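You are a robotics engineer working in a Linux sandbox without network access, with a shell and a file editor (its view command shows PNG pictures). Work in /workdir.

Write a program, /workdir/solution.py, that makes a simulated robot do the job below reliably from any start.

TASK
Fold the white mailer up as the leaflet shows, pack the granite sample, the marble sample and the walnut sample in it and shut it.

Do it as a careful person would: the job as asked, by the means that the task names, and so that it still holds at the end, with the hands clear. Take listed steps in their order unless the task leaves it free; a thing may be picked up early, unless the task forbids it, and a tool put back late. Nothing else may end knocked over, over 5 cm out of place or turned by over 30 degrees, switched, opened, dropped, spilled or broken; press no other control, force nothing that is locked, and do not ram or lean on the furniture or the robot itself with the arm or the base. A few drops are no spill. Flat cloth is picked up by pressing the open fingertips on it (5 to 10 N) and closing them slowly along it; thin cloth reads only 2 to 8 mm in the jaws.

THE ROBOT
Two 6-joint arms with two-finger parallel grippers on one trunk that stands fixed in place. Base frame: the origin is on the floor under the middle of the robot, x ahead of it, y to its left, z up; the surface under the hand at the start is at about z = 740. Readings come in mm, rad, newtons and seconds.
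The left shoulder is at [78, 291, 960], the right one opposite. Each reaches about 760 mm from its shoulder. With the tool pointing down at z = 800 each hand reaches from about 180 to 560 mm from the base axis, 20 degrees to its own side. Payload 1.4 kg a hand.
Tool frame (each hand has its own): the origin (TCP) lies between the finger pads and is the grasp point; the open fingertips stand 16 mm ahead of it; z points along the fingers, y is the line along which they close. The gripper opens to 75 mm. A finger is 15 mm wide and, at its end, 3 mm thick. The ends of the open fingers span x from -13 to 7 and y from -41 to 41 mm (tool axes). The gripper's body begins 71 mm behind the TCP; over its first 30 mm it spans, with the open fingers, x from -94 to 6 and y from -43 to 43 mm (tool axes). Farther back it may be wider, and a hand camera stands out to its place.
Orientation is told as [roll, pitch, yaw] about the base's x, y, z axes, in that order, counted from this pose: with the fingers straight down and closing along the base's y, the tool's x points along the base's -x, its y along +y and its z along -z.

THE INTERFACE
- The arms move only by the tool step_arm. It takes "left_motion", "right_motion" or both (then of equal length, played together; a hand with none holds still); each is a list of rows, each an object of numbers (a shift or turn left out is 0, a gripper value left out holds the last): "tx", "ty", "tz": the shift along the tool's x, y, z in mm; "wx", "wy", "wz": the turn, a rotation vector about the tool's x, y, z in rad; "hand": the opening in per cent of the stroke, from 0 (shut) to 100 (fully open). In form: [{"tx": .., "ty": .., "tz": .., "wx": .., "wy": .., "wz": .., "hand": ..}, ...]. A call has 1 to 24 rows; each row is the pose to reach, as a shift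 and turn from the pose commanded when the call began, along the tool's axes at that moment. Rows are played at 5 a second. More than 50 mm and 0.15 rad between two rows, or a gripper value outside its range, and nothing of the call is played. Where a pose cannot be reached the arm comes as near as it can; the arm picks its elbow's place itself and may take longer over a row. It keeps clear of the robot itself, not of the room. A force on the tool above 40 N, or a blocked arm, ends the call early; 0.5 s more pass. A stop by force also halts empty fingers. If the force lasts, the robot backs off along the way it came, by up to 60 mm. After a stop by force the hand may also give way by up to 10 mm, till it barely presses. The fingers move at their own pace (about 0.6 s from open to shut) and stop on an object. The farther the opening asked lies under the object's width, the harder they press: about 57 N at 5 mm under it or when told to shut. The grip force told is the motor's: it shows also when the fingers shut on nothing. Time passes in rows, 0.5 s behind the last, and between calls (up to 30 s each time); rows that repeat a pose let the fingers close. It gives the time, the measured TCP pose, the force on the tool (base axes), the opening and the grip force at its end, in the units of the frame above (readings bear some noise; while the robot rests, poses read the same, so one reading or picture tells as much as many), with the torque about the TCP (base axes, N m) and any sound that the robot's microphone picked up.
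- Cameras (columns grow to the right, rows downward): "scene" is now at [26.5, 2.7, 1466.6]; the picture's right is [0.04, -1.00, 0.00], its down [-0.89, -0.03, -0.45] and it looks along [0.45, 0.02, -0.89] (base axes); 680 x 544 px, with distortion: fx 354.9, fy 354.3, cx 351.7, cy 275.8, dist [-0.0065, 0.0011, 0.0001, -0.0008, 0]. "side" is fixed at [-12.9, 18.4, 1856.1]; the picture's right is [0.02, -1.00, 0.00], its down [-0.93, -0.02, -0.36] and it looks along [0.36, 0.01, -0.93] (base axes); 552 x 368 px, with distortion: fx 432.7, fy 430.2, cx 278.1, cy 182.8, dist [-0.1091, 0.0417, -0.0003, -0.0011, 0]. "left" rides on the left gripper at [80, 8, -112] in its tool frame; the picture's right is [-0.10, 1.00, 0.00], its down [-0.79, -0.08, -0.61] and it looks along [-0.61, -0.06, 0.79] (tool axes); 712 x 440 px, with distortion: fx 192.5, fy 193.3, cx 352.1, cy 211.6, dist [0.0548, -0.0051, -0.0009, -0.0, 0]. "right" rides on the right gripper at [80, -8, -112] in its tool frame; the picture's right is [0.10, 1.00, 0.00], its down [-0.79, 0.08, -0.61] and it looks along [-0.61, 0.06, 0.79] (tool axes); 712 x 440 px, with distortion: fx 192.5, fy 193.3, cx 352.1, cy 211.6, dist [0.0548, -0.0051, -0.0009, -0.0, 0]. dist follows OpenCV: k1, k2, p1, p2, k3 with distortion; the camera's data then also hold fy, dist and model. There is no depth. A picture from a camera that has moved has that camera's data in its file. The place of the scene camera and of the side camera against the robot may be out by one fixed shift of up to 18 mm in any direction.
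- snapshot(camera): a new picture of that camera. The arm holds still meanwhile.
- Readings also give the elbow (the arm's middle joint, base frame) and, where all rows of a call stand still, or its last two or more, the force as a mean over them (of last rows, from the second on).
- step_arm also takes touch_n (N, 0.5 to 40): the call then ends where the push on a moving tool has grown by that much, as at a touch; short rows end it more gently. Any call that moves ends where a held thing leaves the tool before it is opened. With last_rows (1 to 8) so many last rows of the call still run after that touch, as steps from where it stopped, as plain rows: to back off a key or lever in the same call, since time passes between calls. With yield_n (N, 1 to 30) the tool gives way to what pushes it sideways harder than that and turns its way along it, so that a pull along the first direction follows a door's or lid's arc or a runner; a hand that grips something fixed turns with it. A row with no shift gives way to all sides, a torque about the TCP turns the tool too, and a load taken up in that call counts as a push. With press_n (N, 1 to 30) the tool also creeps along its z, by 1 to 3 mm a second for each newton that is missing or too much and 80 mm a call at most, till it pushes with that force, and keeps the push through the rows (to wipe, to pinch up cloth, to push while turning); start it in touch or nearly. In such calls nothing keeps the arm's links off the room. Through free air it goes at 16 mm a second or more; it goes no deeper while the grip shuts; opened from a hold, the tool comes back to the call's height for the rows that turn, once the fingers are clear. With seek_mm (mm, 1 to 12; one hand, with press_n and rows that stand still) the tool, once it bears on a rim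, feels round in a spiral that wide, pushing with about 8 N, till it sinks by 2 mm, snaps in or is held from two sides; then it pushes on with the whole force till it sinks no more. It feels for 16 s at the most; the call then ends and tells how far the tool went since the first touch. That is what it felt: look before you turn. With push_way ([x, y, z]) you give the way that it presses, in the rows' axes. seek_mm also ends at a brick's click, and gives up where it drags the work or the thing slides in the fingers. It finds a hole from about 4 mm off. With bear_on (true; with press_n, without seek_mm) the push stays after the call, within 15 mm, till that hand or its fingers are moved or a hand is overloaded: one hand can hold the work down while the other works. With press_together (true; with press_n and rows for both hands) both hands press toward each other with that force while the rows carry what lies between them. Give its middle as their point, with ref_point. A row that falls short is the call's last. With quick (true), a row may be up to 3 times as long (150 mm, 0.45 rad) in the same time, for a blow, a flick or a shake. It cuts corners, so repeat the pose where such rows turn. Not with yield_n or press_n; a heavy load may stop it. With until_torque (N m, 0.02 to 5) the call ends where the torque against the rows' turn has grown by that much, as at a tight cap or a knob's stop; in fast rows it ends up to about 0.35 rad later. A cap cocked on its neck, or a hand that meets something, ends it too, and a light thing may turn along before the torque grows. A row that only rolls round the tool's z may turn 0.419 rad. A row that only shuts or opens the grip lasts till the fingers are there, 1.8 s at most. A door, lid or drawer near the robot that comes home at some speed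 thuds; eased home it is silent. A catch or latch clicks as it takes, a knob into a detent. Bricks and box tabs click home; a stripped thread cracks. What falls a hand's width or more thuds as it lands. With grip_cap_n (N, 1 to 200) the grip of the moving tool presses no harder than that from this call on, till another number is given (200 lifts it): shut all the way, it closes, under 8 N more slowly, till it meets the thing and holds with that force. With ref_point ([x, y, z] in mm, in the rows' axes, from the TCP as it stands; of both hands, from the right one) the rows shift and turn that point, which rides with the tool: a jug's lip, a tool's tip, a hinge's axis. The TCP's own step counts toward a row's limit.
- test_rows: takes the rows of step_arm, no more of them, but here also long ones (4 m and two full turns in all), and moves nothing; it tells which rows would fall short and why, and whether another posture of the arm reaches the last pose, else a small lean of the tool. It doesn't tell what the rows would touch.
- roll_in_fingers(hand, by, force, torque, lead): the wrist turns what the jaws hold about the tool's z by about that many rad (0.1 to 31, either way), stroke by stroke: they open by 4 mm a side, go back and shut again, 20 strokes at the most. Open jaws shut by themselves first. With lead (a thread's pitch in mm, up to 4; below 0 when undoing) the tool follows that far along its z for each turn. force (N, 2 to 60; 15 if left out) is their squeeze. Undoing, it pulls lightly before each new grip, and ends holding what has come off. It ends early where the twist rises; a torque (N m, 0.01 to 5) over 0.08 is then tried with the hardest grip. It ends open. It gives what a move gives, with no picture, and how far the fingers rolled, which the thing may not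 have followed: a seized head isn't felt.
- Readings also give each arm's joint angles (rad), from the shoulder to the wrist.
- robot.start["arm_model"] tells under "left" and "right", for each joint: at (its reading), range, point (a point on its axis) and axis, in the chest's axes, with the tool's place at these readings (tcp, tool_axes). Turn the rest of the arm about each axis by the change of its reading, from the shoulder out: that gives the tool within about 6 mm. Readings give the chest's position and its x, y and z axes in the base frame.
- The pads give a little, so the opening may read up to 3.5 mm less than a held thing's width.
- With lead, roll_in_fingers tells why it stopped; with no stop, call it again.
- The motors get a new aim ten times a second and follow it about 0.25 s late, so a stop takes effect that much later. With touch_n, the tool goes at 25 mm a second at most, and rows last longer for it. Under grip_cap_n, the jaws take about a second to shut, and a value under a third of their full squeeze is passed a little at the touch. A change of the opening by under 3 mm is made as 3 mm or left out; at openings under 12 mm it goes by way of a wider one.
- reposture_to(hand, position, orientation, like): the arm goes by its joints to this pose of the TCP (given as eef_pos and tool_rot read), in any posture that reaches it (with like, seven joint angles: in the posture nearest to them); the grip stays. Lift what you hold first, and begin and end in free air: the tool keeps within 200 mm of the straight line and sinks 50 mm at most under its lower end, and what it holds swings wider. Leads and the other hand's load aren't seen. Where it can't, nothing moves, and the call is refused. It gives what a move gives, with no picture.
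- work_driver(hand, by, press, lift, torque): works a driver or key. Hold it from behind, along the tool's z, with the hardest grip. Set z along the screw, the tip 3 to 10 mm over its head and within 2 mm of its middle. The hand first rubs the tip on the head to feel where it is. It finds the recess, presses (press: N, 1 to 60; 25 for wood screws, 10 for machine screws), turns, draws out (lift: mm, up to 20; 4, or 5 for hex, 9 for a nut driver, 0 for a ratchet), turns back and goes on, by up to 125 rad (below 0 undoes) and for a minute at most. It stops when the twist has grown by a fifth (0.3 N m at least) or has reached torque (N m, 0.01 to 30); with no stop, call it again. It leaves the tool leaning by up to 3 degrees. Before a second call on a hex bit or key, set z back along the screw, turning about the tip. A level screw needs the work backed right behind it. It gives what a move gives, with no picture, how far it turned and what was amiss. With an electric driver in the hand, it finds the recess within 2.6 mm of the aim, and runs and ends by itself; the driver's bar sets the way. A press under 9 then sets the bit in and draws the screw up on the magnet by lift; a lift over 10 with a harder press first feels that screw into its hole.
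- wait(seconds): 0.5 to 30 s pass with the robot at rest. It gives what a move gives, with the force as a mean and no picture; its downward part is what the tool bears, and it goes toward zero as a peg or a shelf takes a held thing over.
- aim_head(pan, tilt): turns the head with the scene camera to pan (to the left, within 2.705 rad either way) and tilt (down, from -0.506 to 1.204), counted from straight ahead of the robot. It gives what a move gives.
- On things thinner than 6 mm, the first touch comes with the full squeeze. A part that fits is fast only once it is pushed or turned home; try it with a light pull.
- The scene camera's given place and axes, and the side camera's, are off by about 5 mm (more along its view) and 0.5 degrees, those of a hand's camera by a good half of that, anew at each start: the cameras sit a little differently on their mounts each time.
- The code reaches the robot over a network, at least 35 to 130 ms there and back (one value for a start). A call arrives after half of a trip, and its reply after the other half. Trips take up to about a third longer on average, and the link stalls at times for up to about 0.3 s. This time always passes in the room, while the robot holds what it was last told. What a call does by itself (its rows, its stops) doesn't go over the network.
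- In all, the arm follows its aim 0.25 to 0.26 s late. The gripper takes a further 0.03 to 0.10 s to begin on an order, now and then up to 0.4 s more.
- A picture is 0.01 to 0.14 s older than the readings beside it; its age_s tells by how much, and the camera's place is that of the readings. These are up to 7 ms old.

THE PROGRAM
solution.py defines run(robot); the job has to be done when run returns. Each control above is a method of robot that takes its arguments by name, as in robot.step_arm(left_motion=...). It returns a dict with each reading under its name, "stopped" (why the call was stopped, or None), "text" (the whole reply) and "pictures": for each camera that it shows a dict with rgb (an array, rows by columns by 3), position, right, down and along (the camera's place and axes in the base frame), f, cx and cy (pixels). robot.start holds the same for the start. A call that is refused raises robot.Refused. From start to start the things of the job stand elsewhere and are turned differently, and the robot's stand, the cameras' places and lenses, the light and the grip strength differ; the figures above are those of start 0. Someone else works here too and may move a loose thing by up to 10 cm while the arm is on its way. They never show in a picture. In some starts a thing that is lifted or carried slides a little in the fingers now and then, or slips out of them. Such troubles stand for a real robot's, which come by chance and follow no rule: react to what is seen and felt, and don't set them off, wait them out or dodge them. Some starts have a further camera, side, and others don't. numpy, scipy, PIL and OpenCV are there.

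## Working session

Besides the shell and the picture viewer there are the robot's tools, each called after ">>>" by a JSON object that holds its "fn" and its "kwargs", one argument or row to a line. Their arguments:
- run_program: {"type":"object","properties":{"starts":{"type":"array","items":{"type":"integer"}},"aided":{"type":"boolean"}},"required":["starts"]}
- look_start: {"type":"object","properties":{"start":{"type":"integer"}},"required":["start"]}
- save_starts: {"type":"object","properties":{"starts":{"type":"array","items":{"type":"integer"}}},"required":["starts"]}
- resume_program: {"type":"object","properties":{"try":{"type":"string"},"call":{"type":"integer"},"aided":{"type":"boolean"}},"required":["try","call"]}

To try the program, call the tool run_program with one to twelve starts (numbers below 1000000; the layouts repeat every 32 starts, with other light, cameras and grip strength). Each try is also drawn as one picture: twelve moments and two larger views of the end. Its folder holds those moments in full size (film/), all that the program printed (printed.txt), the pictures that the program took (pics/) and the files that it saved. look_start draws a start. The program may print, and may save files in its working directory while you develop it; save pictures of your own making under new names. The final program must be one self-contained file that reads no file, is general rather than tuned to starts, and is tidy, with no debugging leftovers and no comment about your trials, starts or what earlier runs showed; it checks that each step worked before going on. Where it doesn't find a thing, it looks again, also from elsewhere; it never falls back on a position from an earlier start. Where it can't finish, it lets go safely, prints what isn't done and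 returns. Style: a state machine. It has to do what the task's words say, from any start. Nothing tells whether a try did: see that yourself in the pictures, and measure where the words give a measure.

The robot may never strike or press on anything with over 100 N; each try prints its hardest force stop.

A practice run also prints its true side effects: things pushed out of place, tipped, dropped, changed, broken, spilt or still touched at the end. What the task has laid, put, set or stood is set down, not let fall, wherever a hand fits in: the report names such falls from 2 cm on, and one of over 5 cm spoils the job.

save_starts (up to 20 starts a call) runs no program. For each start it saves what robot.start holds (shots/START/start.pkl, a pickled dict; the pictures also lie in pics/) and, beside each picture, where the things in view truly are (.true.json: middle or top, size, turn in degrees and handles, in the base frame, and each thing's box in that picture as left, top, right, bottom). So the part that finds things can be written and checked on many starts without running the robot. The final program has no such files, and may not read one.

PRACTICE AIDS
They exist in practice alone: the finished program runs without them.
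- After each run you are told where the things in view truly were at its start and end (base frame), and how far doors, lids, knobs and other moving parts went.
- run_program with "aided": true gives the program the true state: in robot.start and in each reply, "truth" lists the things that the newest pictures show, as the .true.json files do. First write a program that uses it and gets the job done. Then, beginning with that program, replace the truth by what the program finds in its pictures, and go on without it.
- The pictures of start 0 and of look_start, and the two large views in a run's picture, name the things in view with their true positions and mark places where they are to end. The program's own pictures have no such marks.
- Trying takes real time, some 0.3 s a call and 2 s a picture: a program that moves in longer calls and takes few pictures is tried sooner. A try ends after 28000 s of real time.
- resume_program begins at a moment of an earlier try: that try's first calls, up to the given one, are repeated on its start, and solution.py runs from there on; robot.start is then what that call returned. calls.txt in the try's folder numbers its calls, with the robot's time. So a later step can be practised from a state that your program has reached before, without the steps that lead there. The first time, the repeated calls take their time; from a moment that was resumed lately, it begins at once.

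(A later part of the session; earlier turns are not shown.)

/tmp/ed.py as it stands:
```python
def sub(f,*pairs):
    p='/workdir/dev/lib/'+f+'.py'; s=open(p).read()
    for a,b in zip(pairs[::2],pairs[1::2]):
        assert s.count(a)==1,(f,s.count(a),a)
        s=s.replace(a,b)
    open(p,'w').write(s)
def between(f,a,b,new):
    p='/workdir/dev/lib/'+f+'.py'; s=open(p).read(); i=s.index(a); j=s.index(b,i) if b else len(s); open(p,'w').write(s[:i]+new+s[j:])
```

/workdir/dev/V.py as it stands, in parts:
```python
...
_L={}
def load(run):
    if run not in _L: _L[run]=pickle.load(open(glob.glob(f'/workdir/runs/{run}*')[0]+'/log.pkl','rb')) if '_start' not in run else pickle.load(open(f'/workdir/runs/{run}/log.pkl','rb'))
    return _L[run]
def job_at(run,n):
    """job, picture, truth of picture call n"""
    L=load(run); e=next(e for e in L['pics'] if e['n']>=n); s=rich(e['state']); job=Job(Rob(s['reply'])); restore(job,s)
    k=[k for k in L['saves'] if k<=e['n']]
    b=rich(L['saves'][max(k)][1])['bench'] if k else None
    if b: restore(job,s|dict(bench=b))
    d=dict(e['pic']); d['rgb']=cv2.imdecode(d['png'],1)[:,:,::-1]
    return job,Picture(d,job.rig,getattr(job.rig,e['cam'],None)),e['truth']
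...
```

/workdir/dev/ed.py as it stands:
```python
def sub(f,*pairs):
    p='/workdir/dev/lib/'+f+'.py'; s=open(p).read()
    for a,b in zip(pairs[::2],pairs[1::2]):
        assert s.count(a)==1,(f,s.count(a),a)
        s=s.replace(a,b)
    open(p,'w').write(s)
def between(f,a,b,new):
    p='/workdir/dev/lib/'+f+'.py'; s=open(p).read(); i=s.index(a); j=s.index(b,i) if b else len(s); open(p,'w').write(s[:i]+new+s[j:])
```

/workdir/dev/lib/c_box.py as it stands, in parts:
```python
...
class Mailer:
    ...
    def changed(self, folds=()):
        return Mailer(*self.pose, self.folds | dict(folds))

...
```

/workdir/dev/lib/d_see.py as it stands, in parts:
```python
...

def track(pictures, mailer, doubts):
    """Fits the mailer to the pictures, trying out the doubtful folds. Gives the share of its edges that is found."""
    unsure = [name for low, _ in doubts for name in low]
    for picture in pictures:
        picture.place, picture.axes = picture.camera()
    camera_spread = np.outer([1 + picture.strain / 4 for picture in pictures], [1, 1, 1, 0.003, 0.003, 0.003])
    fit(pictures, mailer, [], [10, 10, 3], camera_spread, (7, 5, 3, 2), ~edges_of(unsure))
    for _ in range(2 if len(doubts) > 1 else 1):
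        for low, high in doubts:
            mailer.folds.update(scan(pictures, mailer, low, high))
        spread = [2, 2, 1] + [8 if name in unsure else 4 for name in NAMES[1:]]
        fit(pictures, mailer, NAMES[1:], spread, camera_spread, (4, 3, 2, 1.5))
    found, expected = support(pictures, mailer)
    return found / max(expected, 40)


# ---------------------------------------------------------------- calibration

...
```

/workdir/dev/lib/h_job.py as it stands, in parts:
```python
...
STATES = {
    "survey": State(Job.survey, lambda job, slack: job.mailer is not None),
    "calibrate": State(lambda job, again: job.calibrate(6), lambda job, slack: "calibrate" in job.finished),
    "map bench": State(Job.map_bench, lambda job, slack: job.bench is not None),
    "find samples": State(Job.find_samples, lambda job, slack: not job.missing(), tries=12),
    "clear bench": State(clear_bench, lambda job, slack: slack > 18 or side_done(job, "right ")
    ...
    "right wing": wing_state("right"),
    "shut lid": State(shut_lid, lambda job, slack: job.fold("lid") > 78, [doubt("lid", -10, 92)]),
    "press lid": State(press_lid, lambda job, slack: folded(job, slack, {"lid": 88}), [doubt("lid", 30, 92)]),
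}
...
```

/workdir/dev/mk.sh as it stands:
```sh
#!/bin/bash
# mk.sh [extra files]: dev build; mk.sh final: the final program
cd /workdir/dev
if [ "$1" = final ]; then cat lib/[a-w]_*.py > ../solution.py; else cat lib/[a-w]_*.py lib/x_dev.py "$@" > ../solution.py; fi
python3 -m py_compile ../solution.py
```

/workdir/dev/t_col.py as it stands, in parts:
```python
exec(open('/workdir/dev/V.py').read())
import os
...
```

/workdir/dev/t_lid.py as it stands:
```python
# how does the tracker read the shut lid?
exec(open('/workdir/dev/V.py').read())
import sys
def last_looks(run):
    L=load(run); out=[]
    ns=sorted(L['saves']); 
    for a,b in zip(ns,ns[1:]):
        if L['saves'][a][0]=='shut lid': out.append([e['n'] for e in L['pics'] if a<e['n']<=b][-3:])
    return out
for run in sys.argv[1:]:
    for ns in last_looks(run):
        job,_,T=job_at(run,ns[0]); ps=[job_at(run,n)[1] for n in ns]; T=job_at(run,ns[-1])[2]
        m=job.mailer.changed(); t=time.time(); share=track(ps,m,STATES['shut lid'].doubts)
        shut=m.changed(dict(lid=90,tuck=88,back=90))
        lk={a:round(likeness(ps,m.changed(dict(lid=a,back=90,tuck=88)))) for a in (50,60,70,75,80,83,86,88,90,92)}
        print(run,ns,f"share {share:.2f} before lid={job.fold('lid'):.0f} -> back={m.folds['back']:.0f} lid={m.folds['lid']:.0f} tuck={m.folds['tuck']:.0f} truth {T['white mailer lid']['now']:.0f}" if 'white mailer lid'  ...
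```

```bash
cd /workdir/dev; sed -n '88,181p;215,228p' lib/d_see.py; python3 t_lid.py 091_start78 093_start106 091_start67 093_start107 $(ls ../runs | grep -E "^0(69|78_start32|83)")
```

```text
class Edges:
    """The mailer's edges that a picture should show: card against the bench, or against card that lies behind it."""

    def __init__(self, picture, mailer, chosen=slice(None)):
        self.picture, self.frames = picture, mailer.frames()
        panels, cut, eye = EDGE_PANEL[chosen], EDGE_CUT[chosen], picture.place
        turns = self.frames[0][panels]
        middle = np.einsum("nij,nj->ni", turns, EDGE_PLACE[chosen]) + self.frames[1][panels]
        out, up = np.einsum("nij,nj->ni", turns, EDGE_OUT[chosen]), turns[:, :, 2]
        along, distance = np.cross(up, out), np.linalg.norm(middle - eye, axis=1)
        ray, pixel = (middle - eye) / distance[:, None], distance / picture.focus[0]
        aside = np.cross(ray, along)
        aside *= (np.sign((aside * out).sum(1)) / (np.linalg.norm(aside, axis=1) + 1e-9))[:, None]
        facing, band = -(ray * up).sum(1), -3 * (ray * out).sum(1) / pixel

        depth = card_depth(self.frames, eye, middle)
        depth[panels, np.arange(len(panels))] = np.inf
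        probe = aside * (1.5 + 1.6 * pixel)[:, None]
        inner, outer = (card_depth(self.frames, eye, middle + way * probe).min(0) for way in (-1, 1))
        clear = (np.minimum(depth.min(0), outer + 0.02) > 1 - 1.5 / distance) & picture.shows(middle)
        ridge = cut & (band > 0.5) & (np.isfinite(outer) | (np.abs(facing) < 0.2))
        step = ~ridge & np.isfinite(inner) & (np.abs(facing) > 0.2) & (outer > 1 + 12 / distance)
        rim = np.where(cut[:, None], up * np.sign(facing)[:, None], aside) * 1.5

        keep = clear & (step | ridge)
        self.panels, self.ridge, self.band = panels[keep], ridge[keep], band[keep]
        self.on_bench, self.shaded = ~np.isfinite(outer[keep]), np.abs(up[keep, 2]) < 0.8
        self.points = (middle + rim * step[:, None])[keep]
        self.pixels, self.normals, self.gains = picture.across(self.points, aside[keep], along[keep])

    def responses(self, reach):
        """Offsets (pixels) across the edges, and how much like its edge the picture looks at each."""
        offsets = np.arange(-reach, reach + 0.01, 0.5)
        pixels = self.pixels[:, None] + offsets[:, None] * self.normals[:, None]
        apart = (self.normals * np.where(self.ridge, self.band / 2 + 1.4, 1.2)[:, None])[:, None]
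        picture, ways = self.picture, pixels + apart * vec(-1, 0, 1)[:, None, None, None]
        inner, middle, outer = picture.look_up(picture.bright, ways)
        whiter = np.subtract(*picture.look_up(picture.white, ways[::2])) * self.on_bench[:, None]
        contrast = np.abs(inner - outer)
        step = np.maximum(whiter, 0.6 * contrast * (self.shaded | ~self.on_bench)[:, None])
        return offsets, np.where(self.ridge[:, None], (inner + outer) / 2 - middle - 0.3 * contrast, step)

    def measure(self, reach):
        """How far (pixels) each edge lies from where it should, and whether it was found."""
        offsets, found = self.responses(reach + 0.5)
        peaks = (found[:, 1:-1] >= found[:, :-2]) & (found[:, 1:-1] > found[:, 2:])
        worth = np.minimum(found, 0.22 + 0.15 * found)[:, 1:-1] * peaks * np.exp(-0.4 * (offsets[1:-1] / reach) ** 2)
        best, rows = worth.argmax(1) + 1, np.arange(len(found))
        before, top, after = (found[rows, best + k] for k in (-1, 0, 1))
        finer = 0.25 * (before - after) / np.minimum(before - 2 * top + after, -1e-6)
        return offsets[best] + np.clip(finer, -0.5, 0.5), (worth.max(1, initial=0) > 0) & (top > 0.06)

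    def slopes(self, mailer, folds):
        """Pixels gained across each edge for the mailer's pose and folds, and for the camera's place and turn."""
        turns, shifts = self.frames
        columns = [self.gains[:, 0], self.gains[:, 1],
                   np.radians(np.cross(self.points - mailer.origin, self.gains)[:, 2])]
        for k in map(NAMES.index, folds):
            lever = np.cross(self.points - turns[k] @ CREASES[k] - shifts[k], self.gains)
            columns.append(np.radians(lever @ turns[k] @ CREASE_AXES[k]) * RIDES_ON[self.panels, k])
        camera = np.hstack([self.gains, np.cross(self.points - self.picture.place, self.gains)])
        return np.array(columns).T, -camera


def fit(pictures, mailer, folds, spread, camera_spread, reaches, chosen=slice(None)):
    """Moves the mailer, the named folds and the cameras till the edges lie on those in the pictures.

    The spreads tell how far each may be off. Gives the fit's information matrix."""
    size = 3 + len(folds)
    prior = np.diag(np.concatenate([spread, np.ravel(camera_spread)]) ** -2.0)
    moved = np.zeros(len(prior))
    for reach in reaches:
        rows, offsets = [], []
        for n, picture in enumerate(pictures):
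            edges = Edges(picture, mailer, chosen)
            offset, found = edges.measure(reach)
            row = np.zeros((len(found), len(prior)))
            row[:, :size], row[:, size + 6 * n:size + 6 * n + 6] = edges.slopes(mailer, folds)
            rows.append(row[found])
            offsets.append(offset[found])
        rows, offsets, change = np.vstack(rows), np.concatenate(offsets), np.zeros(len(prior))
        for k in range(6):
            width = max(0.6, reach / (2 + k))
            weights = 1 / (1 + ((offsets - rows @ change) / width) ** 2) ** 2 / max(1, width) ** 2
            information = rows.T @ (rows * weights[:, None]) + prior
            change = np.linalg.solve(information, rows.T @ (weights * offsets) - prior @ moved)
        moved += change
        mailer.pose += change[:3]
        for name, degrees in zip(folds, change[3:size]):
            mailer.folds[name] += degrees
        for picture, own in zip(pictures, change[size:].reshape(-1, 6)):
            picture.place, picture.axes = picture.place + own[:3], rot(own[3:]) @ picture.axes
    return information

def edges_of(names):
    """Which edge points ride on any of these panels."""
    return RIDES_ON[EDGE_PANEL][:, [NAMES.index(name) for name in names]].any(1)


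def likeness(pictures, mailer):
    """Grows with each stretch of edge that is seen where it should be, and shrinks with each that is not."""
    total = 0.0
    for picture in pictures:
        edges = Edges(picture, mailer)
        crowd = np.maximum(1 - cdist(edges.pixels, edges.pixels, "sqeuclidean") / 12, 0).sum(1)
        total += (np.clip((edges.responses(1.0)[1].max(1) - 0.07) / 0.1, -0.7, 1) / crowd).sum()
    return total

091_start78 [670, 671, 672] share 0.80 before lid=90 -> back=93 lid=50 tuck=87 truth 91 {50: 173, 60: 163, 70: 153, 75: 155, 80: 165, 83: 167, 86: 174, 88: 186, 90: 189, 92: 200} 1.4s
091_start78 [694, 695, 696] share 0.91 before lid=90 -> back=92 lid=90 tuck=88 truth 92 {50: 162, 60: 159, 70: 148, 75: 150, 80: 150, 83: 146, 86: 160, 88: 166, 90: 172, 92: 184} 1.3s
093_start106 [641, 642, 643] share 0.79 before lid=90 -> back=92 lid=53 tuck=94 truth 91 {50: 152, 60: 152, 70: 147, 75: 144, 80: 158, 83: 160, 86: 176, 88: 198, 90: 199, 92: 201} 1.4s
093_start106 [664, 665, 666] share 0.87 before lid=90 -> back=93 lid=91 tuck=88 truth 92 {50: 131, 60: 127, 70: 121, 75: 124, 80: 139, 83: 148, 86: 165, 88: 176, 90: 178, 92: 171} 1.4s
091_start67 [647, 648, 649] share 0.80 before lid=90 -> back=96 lid=87 tuck=91 truth 36 {50: 56, 60: 83, 70: 63, 75: 61, 80: 67, 83: 84, 86: 89, 88: 92, 90: 97, 92: 112} 1.4s
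093_start107 [639, 640, 641] share 0.87 before lid=90 -> back=92 lid=91 tuck=88 truth 36 {50: 149, 60: 156, 70: 156, 75: 158, 80: 159, 83: 157, 86: 168, 88: 189, 90: 190, 92: 187} 1.4s
069_start10 [788, 789, 790] share 0.89 before lid=90 -> back=91 lid=46 tuck=84 truth 47 {50: 222, 60: 144, 70: 125, 75: 126, 80: 128, 83: 124, 86: 116, 88: 126, 90: 149, 92: 158} 1.5s
069_start10 [815, 816, 817] share 0.84 before lid=90 -> back=92 lid=85 tuck=87 truth 92 {50: 169, 60: 154, 70: 143, 75: 156, 80: 162, 83: 161, 86: 181, 88: 186, 90: 185, 92: 191} 1.4s
078_start32 [666, 667, 668] share 0.94 before lid=90 -> back=93 lid=82 tuck=89 truth 35 {50: 153, 60: 113, 70: 110, 75: 136, 80: 152, 83: 163, 86: 163, 88: 159, 90: 150, 92: 164} 1.4s
083_start32 [707, 708, 709] share 0.93 before lid=90 -> back=92 lid=81 tuck=88 truth 85 {50: 136, 60: 100, 70: 111, 75: 132, 80: 155, 83: 154, 86: 149, 88: 132, 90: 124, 92: 136} 1.5s
083_start32 [770, 771, 772] share 0.83 before lid=90 -> back=92 lid=91 tuck=88 truth 91 {50: 119, 60: 114, 70: 104, 75: 108, 80: 113, 83: 123, 86: 132, 88: 141, 90: 153, 92: 149} 1.4s
```

```bash
cd /workdir/dev; cat > /tmp/tl2.py <<'E'
exec(open('/workdir/dev/V.py').read())
import sys,os
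src=open('/workdir/dev/lib/d_see.py').read(); src=src[src.index('def track'):src.index('# ---------------------------------------------------------------- calibration')]
exec(src.replace('def track','def track2').replace('range(2 if len(doubts) > 1 else 1)','range(2 if doubts else 1)'))
runs=sorted(os.path.basename(r) for r in glob.glob('/workdir/runs/0[6-9]?_start*') if os.path.exists(r+'/log.pkl') and int(os.path.basename(r)[:3])>=69)[int(sys.argv[1])::2]
for run in runs:
    try: L=load(run); ns=sorted(L['saves'])
    except Exception: continue
    for a,b in zip(ns,ns[1:]):
        st=L['saves'][a][0]
        if st not in('shut lid','press lid'): continue
        q=[e['n'] for e in L['pics'] if a<e['n']<=b][-3:]
        if len(q)<3: continue
        out=[]
        for f in (track,track2):
            job=job_at(run,q[0])[0]; ps=[job_at(run,n)[1] for n in q]; m=job.mailer.changed(); s=f(ps,m,STATES[st].doubts); out.append(f"{m.folds['lid']:.0f}/{m.folds['back']:.0f}")
        print(run[:3]+'_'+run[9:],st[0],*out)
    _L.clear()
E
export OMP_NUM_THREADS=1; (python3 /tmp/tl2.py 0 > /tmp/o1.txt 2>&1 & python3 /tmp/tl2.py 1 > /tmp/o2.txt 2>&1; wait); cat /tmp/o1.txt /tmp/o2.txt | sort | tr '\n' ';'
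```

```text
069_10 s 46/91 46/91;069_10 s 85/92 90/92;073_37 s 91/92 91/92;073_47 s 89/92 89/92;073_47 s 92/92 86/92;073_48 s 89/93 89/94;073_50 s 88/93 87/93;073_52 s 87/92 93/92;076_35 s 89/93 88/94;076_39 s 89/93 89/93;076_41 s 92/91 92/91;076_43 s 89/94 90/94;076_47 s 91/92 91/92;076_49 s 89/92 89/92;077_33 s 90/92 90/92;077_37 s 84/93 90/94;077_40 s 89/94 89/94;077_45 s 91/92 92/92;077_50 s 89/92 89/92;077_52 s 87/93 92/93;078_32 s 82/93 82/93;078_34 s 92/91 92/91;078_36 s 91/92 91/92;078_38 s 89/93 89/93;078_44 s 91/93 91/93;078_46 s 90/92 90/92;078_48 s 91/91 91/92;078_51 s 90/93 90/93;078_53 s 90/92 89/92;083_32 p 91/92 87/92;083_32 s 81/92 80/92;083_32 s 91/92 86/93;084_32 s 89/92 88/93;085_35 s 90/91 90/91;085_42 s 55/91 54/91;085_42 s 91/91 91/91;085_51 s 89/93 89/93;085_64 s 91/92 92/92;085_65 s 89/93 89/94;085_69 p 84/94 90/94;085_69 p 87/95 88/94;085_69 s 85/93 85/93;085_75 s 92/92 86/92;085_77 s 90/92 90/92;085_81 s 91/92 91/92;086_66 s 51/91 91/92;086_66 s 91/92 92/92;086_68 p 89/94 90/93;086_68 s 86/92 92/92;086_70 p 90/93 90/94;086_70 s 85/93 85/93;086_70 s 85/93 85/93;086_71 s 91/92 91/92;086_72 s 90/92 90/92;086_73 s 93/91 87/91;086_74 s 91/92 91/92;086_96 s 90/92 90/92;088_67 p 83/95 87/95;088_67 p 83/95 87/95;088_67 s 88/93 87/94;091_67 p 86/95 86/96;091_67 p 87/95 86/96;091_67 s 87/96 87/96;091_76 s 90/92 90/93;091_78 s 50/93 91/93;091_78 s 90/92 90/92;091_79 s 88/94 88/94;091_80 s 90/92 90/92;091_82 s 91/92 91/93;091_83 s 90/92 90/92;091_84 p 84/94 89/95;091_84 p 88/95 89/94;091_84 s 84/94 83/94;091_85 s 88/94 88/94;091_97 s 90/92 89/92;093_100 s 91/92 91/92;093_102 s 91/92 91/92;093_104 p 88/93 85/93;093_104 s 89/93 89/93;093_105 p 92/92 93/92;093_105 s 87/92 93/92;093_106 s 53/92 91/92;093_106 s 91/93 91/93;093_107 s 91/92 90/92;093_109 s 91/92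 91/92;093_113 p 91/93 91/93;093_113 s 85/92 91/93;093_98 s 91/92 91/92;
```

```bash
cd /workdir/dev; python3 - <<'E'
exec(open('/workdir/dev/ed.py').read())
sub('d_see','range(2 if len(doubts) > 1 else 1)','range(2 if doubts else 1)')
E
./mk.sh && grep -c "range(2 if doubts else 1)\|75 - 2 \* extra\|sure < least" ../solution.py
```

```text
3
```

>>> {"fn": "run_program", "kwargs": {
  "starts": [101,99,103,108,110,111,112,114,115,116,117,128],
  "aided": true
}}

```text
start 101: the program ran to its end; ended at 1156 s after 624 calls; force stops 0; side effects: none; picture: runs/094_start101/film.png
truly, at the start (base frame, mm): white mailer middle [419.0, -163.0, 741.0], turned -22.0 degrees; granite sample middle [514.0, 308.0, 749.0], turned -160.0 degrees; white mailer inside top [420.0, -160.0, 743.0], turned -22.0 degrees; marble sample middle [412.0, 296.0, 749.0], turned 75.0 degrees; walnut sample middle [399.0, -427.0, 749.0], turned -93.0 degrees; white mailer front wall middle [384.0, -249.0, 741.0], turned to 0.0 degrees (shut 90.0, open 0.0); white mailer left outer wall middle [289.0, -111.0, 741.0], turned to 0.0 degrees (shut 90.0, open 0.0); white mailer left front ear middle [261.0, -198.0, 741.0], turned to -0.0 degrees (shut 90.0, open 0.0); white mailer left wall top middle [257.0, -97.0, 741.0], turned to 0.0 degrees (shut 90.0, open 0.0); white mailer back wall middle [454.0, -77.0, 741.0], turned to -0.0 degrees (shut 90.0, open 0.0); white mailer left back ear middle [330.0, -28.0, 741.0], turned to 0.0 degrees (shut 90.0, open 0.0); white mailer left inner wall middle [225.0, -85.0, 741.0], turned to 0.0 degrees (shut 90.0, open 0.0); white mailer left lid wing middle [377.0, 54.0, 741.0], turned to 0.0 degrees (shut 90.0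, open 0.0); white mailer right front ear middle [507.0, -298.0, 741.0], turned to -0.0 degrees (shut 90.0, open 0.0); white mailer right outer wall middle [548.0, -216.0, 741.0], turned to 0.0 degrees (shut 90.0, open 0.0); white mailer lid middle [488.0, 8.0, 741.0], turned to -0.0 degrees (shut 90.0, open 0.0)
truly, at the end (base frame, mm): white mailer middle [378.0, -18.0, 741.0], turned -90.0 degrees; granite sample middle [382.0, 32.0, 752.0], turned -91.0 degrees; marble sample middle [381.0, -16.0, 752.0], turned 89.0 degrees; walnut sample middle [383.0, -70.0, 752.0], turned -90.0 degrees; white mailer right wall top middle [379.0, -123.0, 805.0], turned to 90.2 degrees (shut 90.0, open 0.0); white mailer left wall top middle [377.0, 88.0, 804.0], turned to 93.6 degrees (shut 90.0, open 0.0); white mailer right outer wall middle [379.0, -126.0, 773.0], turned to 89.6 degrees (shut 90.0, open 0.0); white mailer right back ear middle [412.0, -122.0, 771.0], turned to 89.6 degrees (shut 90.0, open 0.0); white mailer right inner wall middle [379.0, -119.0, 773.0], turned to 89.1 degrees (shut 90.0, open 0.0); white mailer left outer wall middle [377.0, 91.0, 773.0], turned to 89.6 degrees (shut 90.0, open 0.0); white mailer right lid wing middle [379.0, -113.0, 779.0], turned to 94.8 degrees (shut 90.0, open 0.0); white mailer left back ear middle [411.0, 88.0, 771.0], turned to 89.6 degrees (shut 90.0, open 0.0); white mailer left inner wall middle [377.0, 84.0, 773.0], turned to 85.7 degrees (shut 90.0, open 0.0); white mailer left lid wing middle [378.0, 77.0, 779.0], turned to 95.2 degrees (shut 90.0, open 0.0); white mailer left front ear middle [343.0, 87.0, 772.0], turned to 89.5 degrees (shut 90.0, open 0.0); white mailer lid middle [379.0, -18.0, 802.0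], turned to 91.1 degrees (shut 90.0, open 0.0)
truly, parts that move: white mailer front wall turns from 90 (shut) to 0 (open) degrees: 0 at the start, 0 to 159.5 on the way, 89.2 at the end; white mailer left outer wall turns from 90 (shut) to 0 (open) degrees: 0 at the start, -0.1 to 90.5 on the way, 89.6 at the end; white mailer left front ear turns from 90 (shut) to 0 (open) degrees: -0 at the start, -73.2 to 157.5 on the way, 89.5 at the end; white mailer left wall top turns from 90 (shut) to 0 (open) degrees: 0 at the start, 0 to 99.2 on the way, 93.6 at the end; white mailer back wall turns from 90 (shut) to 0 (open) degrees: -0 at the start, -0 to 154.8 on the way, 91.1 at the end; white mailer left back ear turns from 90 (shut) to 0 (open) degrees: 0 at the start, -54.1 to 161.1 on the way, 89.6 at the end; white mailer left inner wall turns from 90 (shut) to 0 (open) degrees: 0 at the start, -1.2 to 109 on the way, 85.7 at the end; white mailer left lid wing turns from 90 (shut) to 0 (open) degrees: 0 at the start, 0 to 163.3 on the way, 95.2 at the end
pack walnut: the walnut sample is not where it was
end None {'find samples': 1, 'pack walnut': 1}

start 99: the program ran to its end; ended at 1191 s after 650 calls; force stops 0; side effects: none; picture: runs/094_start99/film.png
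truly, at the start (base frame, mm): white mailer middle [355.0, -81.0, 741.0], turned -143.0 degrees; granite sample middle [499.0, 224.0, 749.0], turned -163.0 degrees; white mailer inside top [357.0, -84.0, 743.0], turned -143.0 degrees; marble sample middle [360.0, 250.0, 749.0], turned -23.0 degrees; walnut sample middle [249.0, -346.0, 749.0], turned -53.0 degrees; white mailer left front ear middle [406.0, 72.0, 741.0], turned to -0.0 degrees (shut 90.0, open 0.0); white mailer front wall middle [299.0, -7.0, 741.0], turned to 0.0 degrees (shut 90.0, open 0.0); white mailer right outer wall middle [242.0, -165.0, 741.0], turned to 0.0 degrees (shut 90.0, open 0.0); white mailer right front ear middle [194.0, -86.0, 741.0], turned to -0.0 degrees (shut 90.0, open 0.0); white mailer right wall top middle [214.0, -185.0, 741.0], turned to 0.0 degrees (shut 90.0, open 0.0); white mailer right inner wall middle [187.0, -206.0, 741.0], turned to 0.0 degrees (shut 90.0, open 0.0); white mailer left outer wall middle [467.0, 3.0, 741.0], turned to 0.0 degrees (shut 90.0, open 0.0); white mailer right back ear middle [303.0, -234.0, 741.0], turned to 0.0 degrees (shut 90.0, open 0.0); white mailer left wall top middle [495.0, 23.0, 741.0], turned to 0.0 degrees (shut 90.0, open 0.0); white mailer back wall middle [410.0, -156.0, 741.0], turned to -0.0 degrees (shut 90.0, open 0.0); white mailer left inner wall middle [522.0, 44.0, 741.0], turned to 0.0 degrees (shut 90.0, open 0.0)
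truly, at the end (base frame, mm): white mailer middle [380.0, -37.0, 741.0], turned -92.0 degrees; granite sample middle [384.0, 16.0, 752.0], turned -93.0 degrees; white mailer inside top [384.0, -37.0, 743.0], turned -92.0 degrees; marble sample middle [386.0, -35.0, 752.0], turned -95.0 degrees; walnut sample middle [383.0, -87.0, 752.0], turned -92.0 degrees; white mailer right wall top middle [377.0, -142.0, 804.0], turned to 92.8 degrees (shut 90.0, open 0.0); white mailer left wall top middle [383.0, 68.0, 804.0], turned to 93.4 degrees (shut 90.0, open 0.0); white mailer right outer wall middle [377.0, -145.0, 773.0], turned to 89.6 degrees (shut 90.0, open 0.0); white mailer right back ear middle [411.0, -143.0, 771.0], turned to 89.6 degrees (shut 90.0, open 0.0); white mailer right inner wall middle [378.0, -138.0, 773.0], turned to 86.5 degrees (shut 90.0, open 0.0); white mailer right lid wing middle [378.0, -132.0, 779.0], turned to 95.1 degrees (shut 90.0, open 0.0); white mailer left outer wall middle [383.0, 72.0, 773.0], turned to 89.6 degrees (shut 90.0, open 0.0); white mailer right front ear middle [343.0, -141.0, 772.0], turned to 89.5 degrees (shut 90.0, open 0.0); white mailer left back ear middle [417.0, 67.0, 771.0], turned to 89.6 degrees (shut 90.0, open 0.0); white mailer left inner wall middle [383.0, 65.0, 773.0], turned to 85.9 degrees (shut 90.0, open 0.0); white mailer left lid wing middle [383.0, 59.0, 779.0], turned to 94.0 degrees (shut 90.0, open 0.0)
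truly, parts that move: white mailer left front ear turns from 90 (shut) to 0 (open) degrees: -0 at the start, -72.1 to 157.7 on the way, 89.5 at the end; white mailer front wall turns from 90 (shut) to 0 (open) degrees: 0 at the start, 0 to 159.1 on the way, 89.3 at the end; white mailer right outer wall turns from 90 (shut) to 0 (open) degrees: 0 at the start, 0 to 90.2 on the way, 89.6 at the end; white mailer right front ear turns from 90 (shut) to 0 (open) degrees: -0 at the start, -72.1 to 159.5 on the way, 89.5 at the end; white mailer right wall top turns from 90 (shut) to 0 (open) degrees: 0 at the start, 0 to 98.4 on the way, 92.8 at the end; white mailer right inner wall turns from 90 (shut) to 0 (open) degrees: 0 at the start, 0 to 106.9 on the way, 86.5 at the end; white mailer left outer wall turns from 90 (shut) to 0 (open) degrees: 0 at the start, -0.1 to 90.4 on the way, 89.6 at the end; white mailer right back ear turns from 90 (shut) to 0 (open) degrees: 0 at the start, -47.5 to 156.8 on the way, 89.6 at the end
end None {'clear bench': 2, 'bring mailer': 1}

start 103: the program ran to its end; ended at 1167 s after 606 calls; force stops 1, the hardest at 40 N; side effects: none; picture: runs/094_start103/film.png
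truly, at the start (base frame, mm): white mailer middle [419.0, -106.0, 741.0], turned -94.0 degrees; granite sample middle [469.0, 372.0, 749.0], turned 48.0 degrees; white mailer inside top [423.0, -106.0, 743.0], turned -94.0 degrees; marble sample middle [417.0, 262.0, 749.0], turned -72.0 degrees; walnut sample middle [344.0, -436.0, 749.0], turned 119.0 degrees; white mailer right outer wall middle [410.0, -246.0, 741.0], turned to 0.0 degrees (shut 90.0, open 0.0); white mailer right front ear middle [319.0, -232.0, 741.0], turned to -0.0 degrees (shut 90.0, open 0.0); white mailer right wall top middle [407.0, -280.0, 741.0], turned to 0.0 degrees (shut 90.0, open 0.0); white mailer left inner wall middle [432.0, 103.0, 741.0], turned to 0.0 degrees (shut 90.0, open 0.0); white mailer right inner wall middle [405.0, -315.0, 741.0], turned to 0.0 degrees (shut 90.0, open 0.0); white mailer left wall top middle [430.0, 69.0, 741.0], turned to 0.0 degrees (shut 90.0, open 0.0); white mailer front wall middle [326.0, -100.0, 741.0], turned to 0.0 degrees (shut 90.0, open 0.0); white mailer left front ear middle [336.0, 32.0, 741.0], turned to -0.0 degrees (shut 90.0, open 0.0); white mailer right back ear middle [502.0, -244.0, 741.0], turned to 0.0 degrees (shut 90.0, open 0.0); white mailer left outer wall middle [428.0, 34.0, 741.0], turned to 0.0 degrees (shut 90.0, open 0.0); white mailer back wall middle [512.0, -112.0, 741.0], turned to -0.0 degrees (shut 90.0, open 0.0)
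truly, at the end (base frame, mm): white mailer middle [375.0, -16.0, 741.0], turned -90.0 degrees; granite sample middle [377.0, 38.0, 752.0], turned 88.0 degrees; white mailer inside top [379.0, -16.0, 743.0], turned -90.0 degrees; marble sample middle [380.0, -11.0, 752.0], turned -92.0 degrees; white mailer right wall top middle [375.0, -121.0, 804.0], turned to 92.8 degrees (shut 90.0, open 0.0); white mailer left wall top middle [374.0, 89.0, 804.0], turned to 94.9 degrees (shut 90.0, open 0.0); white mailer right outer wall middle [375.0, -124.0, 773.0], turned to 89.6 degrees (shut 90.0, open 0.0); white mailer left outer wall middle [374.0, 93.0, 773.0], turned to 89.6 degrees (shut 90.0, open 0.0); white mailer right inner wall middle [375.0, -117.0, 773.0], turned to 86.5 degrees (shut 90.0, open 0.0); white mailer left back ear middle [408.0, 89.0, 771.0], turned to 89.6 degrees (shut 90.0, open 0.0); white mailer right lid wing middle [375.0, -111.0, 779.0], turned to 95.6 degrees (shut 90.0, open 0.0); white mailer left inner wall middle [374.0, 86.0, 773.0], turned to 85.5 degrees (shut 90.0, open 0.0); white mailer left lid wing middle [375.0, 80.0, 779.0], turned to 93.5 degrees (shut 90.0, open 0.0); white mailer right front ear middle [341.0, -121.0, 772.0], turned to 89.5 degrees (shut 90.0, open 0.0); white mailer left front ear middle [340.0, 89.0, 772.0], turned to 89.5 degrees (shut 90.0, open 0.0); white mailer lid middle [375.0, -16.0, 802.0], turned to 91.2 degrees (shut 90.0, open 0.0)
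truly, parts that move: white mailer right outer wall turns from 90 (shut) to 0 (open) degrees: 0 at the start, 0 to 90.5 on the way, 89.6 at the end; white mailer right front ear turns from 90 (shut) to 0 (open) degrees: -0 at the start, -75.4 to 158.3 on the way, 89.5 at the end; white mailer right wall top turns from 90 (shut) to 0 (open) degrees: 0 at the start, 0 to 99.2 on the way, 92.8 at the end; white mailer left inner wall turns from 90 (shut) to 0 (open) degrees: 0 at the start, 0 to 109.7 on the way, 85.5 at the end; white mailer right inner wall turns from 90 (shut) to 0 (open) degrees: 0 at the start, -1.3 to 108.8 on the way, 86.5 at the end; white mailer left wall top turns from 90 (shut) to 0 (open) degrees: 0 at the start, 0 to 99 on the way, 94.9 at the end; white mailer front wall turns from 90 (shut) to 0 (open) degrees: 0 at the start, 0 to 160.2 on the way, 89.2 at the end; white mailer left front ear turns from 90 (shut) to 0 (open) degrees: -0 at the start, -75.4 to 157.1 on the way, 89.5 at the end
end None {}

start 108: the program ran to its end; ended at 1166 s after 648 calls; force stops 0; side effects: none; picture: runs/094_start108/film.png
truly, at the start (base frame, mm): white mailer middle [454.0, -12.0, 741.0], turned -95.0 degrees; granite sample middle [627.0, 202.0, 749.0], turned -111.0 degrees; white mailer inside top [458.0, -13.0, 743.0], turned -95.0 degrees; marble sample middle [441.0, 350.0, 749.0], turned 145.0 degrees; walnut sample middle [326.0, -268.0, 749.0], turned -146.0 degrees; white mailer right front ear middle [351.0, -136.0, 741.0], turned to -0.0 degrees (shut 90.0, open 0.0); white mailer left front ear middle [374.0, 128.0, 741.0], turned to -0.0 degrees (shut 90.0, open 0.0); white mailer left wall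 top middle [470.0, 162.0, 741.0], turned to 0.0 degrees (shut 90.0, open 0.0); white mailer left inner wall middle [473.0, 196.0, 741.0], turned to 0.0 degrees (shut 90.0, open 0.0); white mailer left outer wall middle [466.0, 127.0, 741.0], turned to 0.0 degrees (shut 90.0, open 0.0); white mailer front wall middle [361.0, -4.0, 741.0], turned to 0.0 degrees (shut 90.0, open 0.0); white mailer right outer wall middle [441.0, -152.0, 741.0], turned to 0.0 degrees (shut 90.0, open 0.0); white mailer right wall top middle [438.0, -187.0, 741.0], turned to 0.0 degrees (shut 90.0, open 0.0); white mailer right inner wall middle [435.0, -221.0, 741.0], turned to 0.0 degrees (shut 90.0, open 0.0); white mailer left back ear middle [557.0, 111.0, 741.0], turned to 0.0 degrees (shut 90.0, open 0.0); white mailer right back ear middle [533.0, -153.0, 741.0], turned to 0.0 degrees (shut 90.0, open 0.0)
truly, at the end (base frame, mm): white mailer middle [383.0, -11.0, 741.0], turned -90.0 degrees; granite sample middle [384.0, 43.0, 752.0], turned -91.0 degrees; white mailer inside top [387.0, -11.0, 743.0], turned -90.0 degrees; marble sample middle [389.0, -5.0, 752.0], turned 89.0 degrees; walnut sample middle [390.0, -59.0, 752.0], turned -91.0 degrees; white mailer left wall top middle [383.0, 94.0, 804.0], turned to 94.9 degrees (shut 90.0, open 0.0); white mailer right wall top middle [383.0, -116.0, 805.0], turned to 86.7 degrees (shut 90.0, open 0.0); white mailer left outer wall middle [383.0, 98.0, 773.0], turned to 89.6 degrees (shut 90.0, open 0.0); white mailer right outer wall middle [383.0, -119.0, 773.0], turned to 89.6 degrees (shut 90.0, open 0.0); white mailer left back ear middle [417.0, 94.0, 771.0], turned to 89.6 degrees (shut 90.0, open 0.0); white mailer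 right back ear middle [417.0, -116.0, 771.0], turned to 89.6 degrees (shut 90.0, open 0.0); white mailer left inner wall middle [383.0, 91.0, 773.0], turned to 85.5 degrees (shut 90.0, open 0.0); white mailer right inner wall middle [383.0, -112.0, 774.0], turned to 92.6 degrees (shut 90.0, open 0.0); white mailer left lid wing middle [384.0, 84.0, 779.0], turned to 94.5 degrees (shut 90.0, open 0.0); white mailer right lid wing middle [384.0, -106.0, 779.0], turned to 93.7 degrees (shut 90.0, open 0.0); white mailer left front ear middle [349.0, 94.0, 772.0], turned to 89.5 degrees (shut 90.0, open 0.0)
truly, parts that move: white mailer right front ear turns from 90 (shut) to 0 (open) degrees: -0 at the start, -70.9 to 158.5 on the way, 89.5 at the end; white mailer left front ear turns from 90 (shut) to 0 (open) degrees: -0 at the start, -70.9 to 157 on the way, 89.5 at the end; white mailer left wall top turns from 90 (shut) to 0 (open) degrees: 0 at the start, 0 to 98.9 on the way, 94.9 at the end; white mailer left inner wall turns from 90 (shut) to 0 (open) degrees: 0 at the start, 0 to 109 on the way, 85.5 at the end; white mailer left outer wall turns from 90 (shut) to 0 (open) degrees: 0 at the start, -0.1 to 90.1 on the way, 89.6 at the end; white mailer front wall turns from 90 (shut) to 0 (open) degrees: 0 at the start, 0 to 158.7 on the way, 89.3 at the end; white mailer right outer wall turns from 90 (shut) to 0 (open) degrees: 0 at the start, 0 to 90.4 on the way, 89.6 at the end; white mailer right wall top turns from 90 (shut) to 0 (open) degrees: 0 at the start, 0 to 99.2 on the way, 86.7 at the end
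end None {'clear bench': 1}

start 110: the program ran to its end; ended at 1133 s after 610 calls; force stops 0; side effects: none; picture: runs/094_start110/film.png
truly, at the start (base frame, mm): white mailer middle [310.0, 20.0, 741.0], turned -64.0 degrees; granite sample middle [275.0, 342.0, 749.0], turned 120.0 degrees; white mailer inside top [314.0, 21.0, 743.0], turned -64.0 degrees; marble sample middle [466.0, 320.0, 749.0], turned -130.0 degrees; walnut sample middle [314.0, -365.0, 749.0], turned 142.0 degrees; white mailer front wall middle [227.0, -21.0, 741.0], turned to 0.0 degrees (shut 90.0, open 0.0); white mailer right front ear middle [285.0, -140.0, 741.0], turned to -0.0 degrees (shut 90.0, open 0.0); white mailer right outer wall middle [371.0, -107.0, 741.0], turned to 0.0 degrees (shut 90.0, open 0.0); white mailer left back ear middle [335.0, 179.0, 741.0], turned to 0.0 degrees (shut 90.0, open 0.0); white mailer left lid wing middle [425.0, 209.0, 741.0], turned to 0.0 degrees (shut 90.0, open 0.0); white mailer right wall top middle [386.0, -138.0, 741.0], turned to 0.0 degrees (shut 90.0, open 0.0); white mailer back wall middle [394.0, 60.0, 741.0], turned to -0.0 degrees (shut 90.0, open 0.0); white mailer left front ear middle [170.0, 99.0, 741.0], turned to -0.0 degrees (shut 90.0, open 0.0); white mailer left wall top middle [234.0, 177.0, 741.0], turned to 0.0 degrees (shut 90.0, open 0.0); white mailer left outer wall middle [249.0, 146.0, 741.0], turned to 0.0 degrees (shut 90.0, open 0.0); white mailer right back ear middle [450.0, -60.0, 741.0], turned to 0.0 degrees (shut 90.0, open 0.0)
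truly, at the end (base frame, mm): white mailer middle [381.0, -64.0, 741.0], turned -90.0 degrees; granite sample middle [383.0, -12.0, 752.0], turned 90.0 degrees; white mailer inside top [385.0, -64.0, 743.0], turned -90.0 degrees; marble sample middle [388.0, -61.0, 752.0], turned -93.0 degrees; walnut sample middle [389.0, -113.0, 752.0], turned 90.0 degrees; white mailer right wall top middle [382.0, -169.0, 804.0], turned to 92.8 degrees (shut 90.0, open 0.0); white mailer left wall top middle [380.0, 41.0, 804.0], turned to 94.9 degrees (shut 90.0, open 0.0); white mailer right outer wall middle [382.0, -172.0, 773.0], turned to 89.6 degrees (shut 90.0, open 0.0); white mailer right back ear middle [415.0, -169.0, 771.0], turned to 89.6 degrees (shut 90.0, open 0.0); white mailer left outer wall middle [380.0, 45.0, 773.0], turned to 89.6 degrees (shut 90.0, open 0.0); white mailer right inner wall middle [382.0, -165.0, 773.0], turned to 86.6 degrees (shut 90.0, open 0.0); white mailer right lid wing middle [382.0, -159.0, 779.0], turned to 95.4 degrees (shut 90.0, open 0.0); white mailer left back ear middle [414.0, 42.0, 771.0], turned to 89.6 degrees (shut 90.0, open 0.0); white mailer right front ear middle [347.0, -169.0, 772.0], turned to 89.5 degrees (shut 90.0, open 0.0); white mailer left inner wall middle [380.0, 38.0, 773.0], turned to 85.5 degrees (shut 90.0, open 0.0); white mailer left lid wing middle [381.0, 31.0, 779.0], turned to 95.6 degrees (shut 90.0, open 0.0)
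truly, parts that move: white mailer front wall turns from 90 (shut) to 0 (open) degrees: 0 at the start, 0 to 159.6 on the way, 89.3 at the end; white mailer right front ear turns from 90 (shut) to 0 (open) degrees: -0 at the start, -73.7 to 158.7 on the way, 89.5 at the end; white mailer right outer wall turns from 90 (shut) to 0 (open) degrees: 0 at the start, 0 to 90.5 on the way, 89.6 at the end; white mailer left back ear turns from 90 (shut) to 0 (open) degrees: 0 at the start, -49 to 158.2 on the way, 89.6 at the end; white mailer left lid wing turns from 90 (shut) to 0 (open) degrees: 0 at the start, 0 to 161.5 on the way, 95.6 at the end; white mailer right wall top turns from 90 (shut) to 0 (open) degrees: 0 at the start, 0 to 99 on the way, 92.8 at the end; white mailer back wall turns from 90 (shut) to 0 (open) degrees: -0 at the start, -0 to 153.4 on the way, 90.7 at the end; white mailer left front ear turns from 90 (shut) to 0 (open) degrees: -0 at the start, -73.7 to 157.9 on the way, 89.5 at the end
end None {'pack granite': 1}

start 111: the program ran to its end; ended at 1302 s after 675 calls; force stops 0; side effects: none; picture: runs/094_start111/film.png
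truly, at the start (base frame, mm): white mailer middle [492.0, -156.0, 741.0], turned 136.0 degrees; granite sample middle [399.0, 293.0, 749.0], turned 178.0 degrees; white mailer inside top [489.0, -159.0, 743.0], turned 136.0 degrees; marble sample middle [516.0, 413.0, 749.0], turned -39.0 degrees; walnut sample middle [624.0, -472.0, 749.0], turned -161.0 degrees; white mailer right inner wall middle [341.0, -12.0, 741.0], turned to 0.0 degrees (shut 90.0, open 0.0); white mailer tuck flap middle [304.0, -353.0, 741.0], turned to -0.0 degrees (shut 90.0, open 0.0); white mailer right wall top middle [365.0, -35.0, 741.0], turned to 0.0 degrees (shut 90.0, open 0.0); white mailer right front ear middle [460.0, 2.0, 741.0], turned to -0.0 degrees (shut 90.0, open 0.0); white mailer right outer wall middle [391.0, -59.0, 741.0], turned to 0.0 degrees (shut 90.0, open 0.0); white mailer lid middle [364.0, -290.0, 741.0], turned to -0.0 degrees (shut 90.0, open 0.0); white mailer left lid wing middle [451.0, -373.0, 741.0], turned to 0.0 degrees (shut 90.0, open 0.0); white mailer right back ear middle [333.0, -131.0, 741.0], turned to 0.0 degrees (shut 90.0, open 0.0); white mailer right lid wing middle [277.0, -207.0, 741.0], turned to 0.0 degrees (shut 90.0, open 0.0); white mailer front wall middle [556.0, -89.0, 741.0], turned to 0.0 degrees (shut 90.0, open 0.0); white mailer back wall middle [428.0, -224.0, 741.0], turned to -0.0 degrees (shut 90.0, open 0.0)
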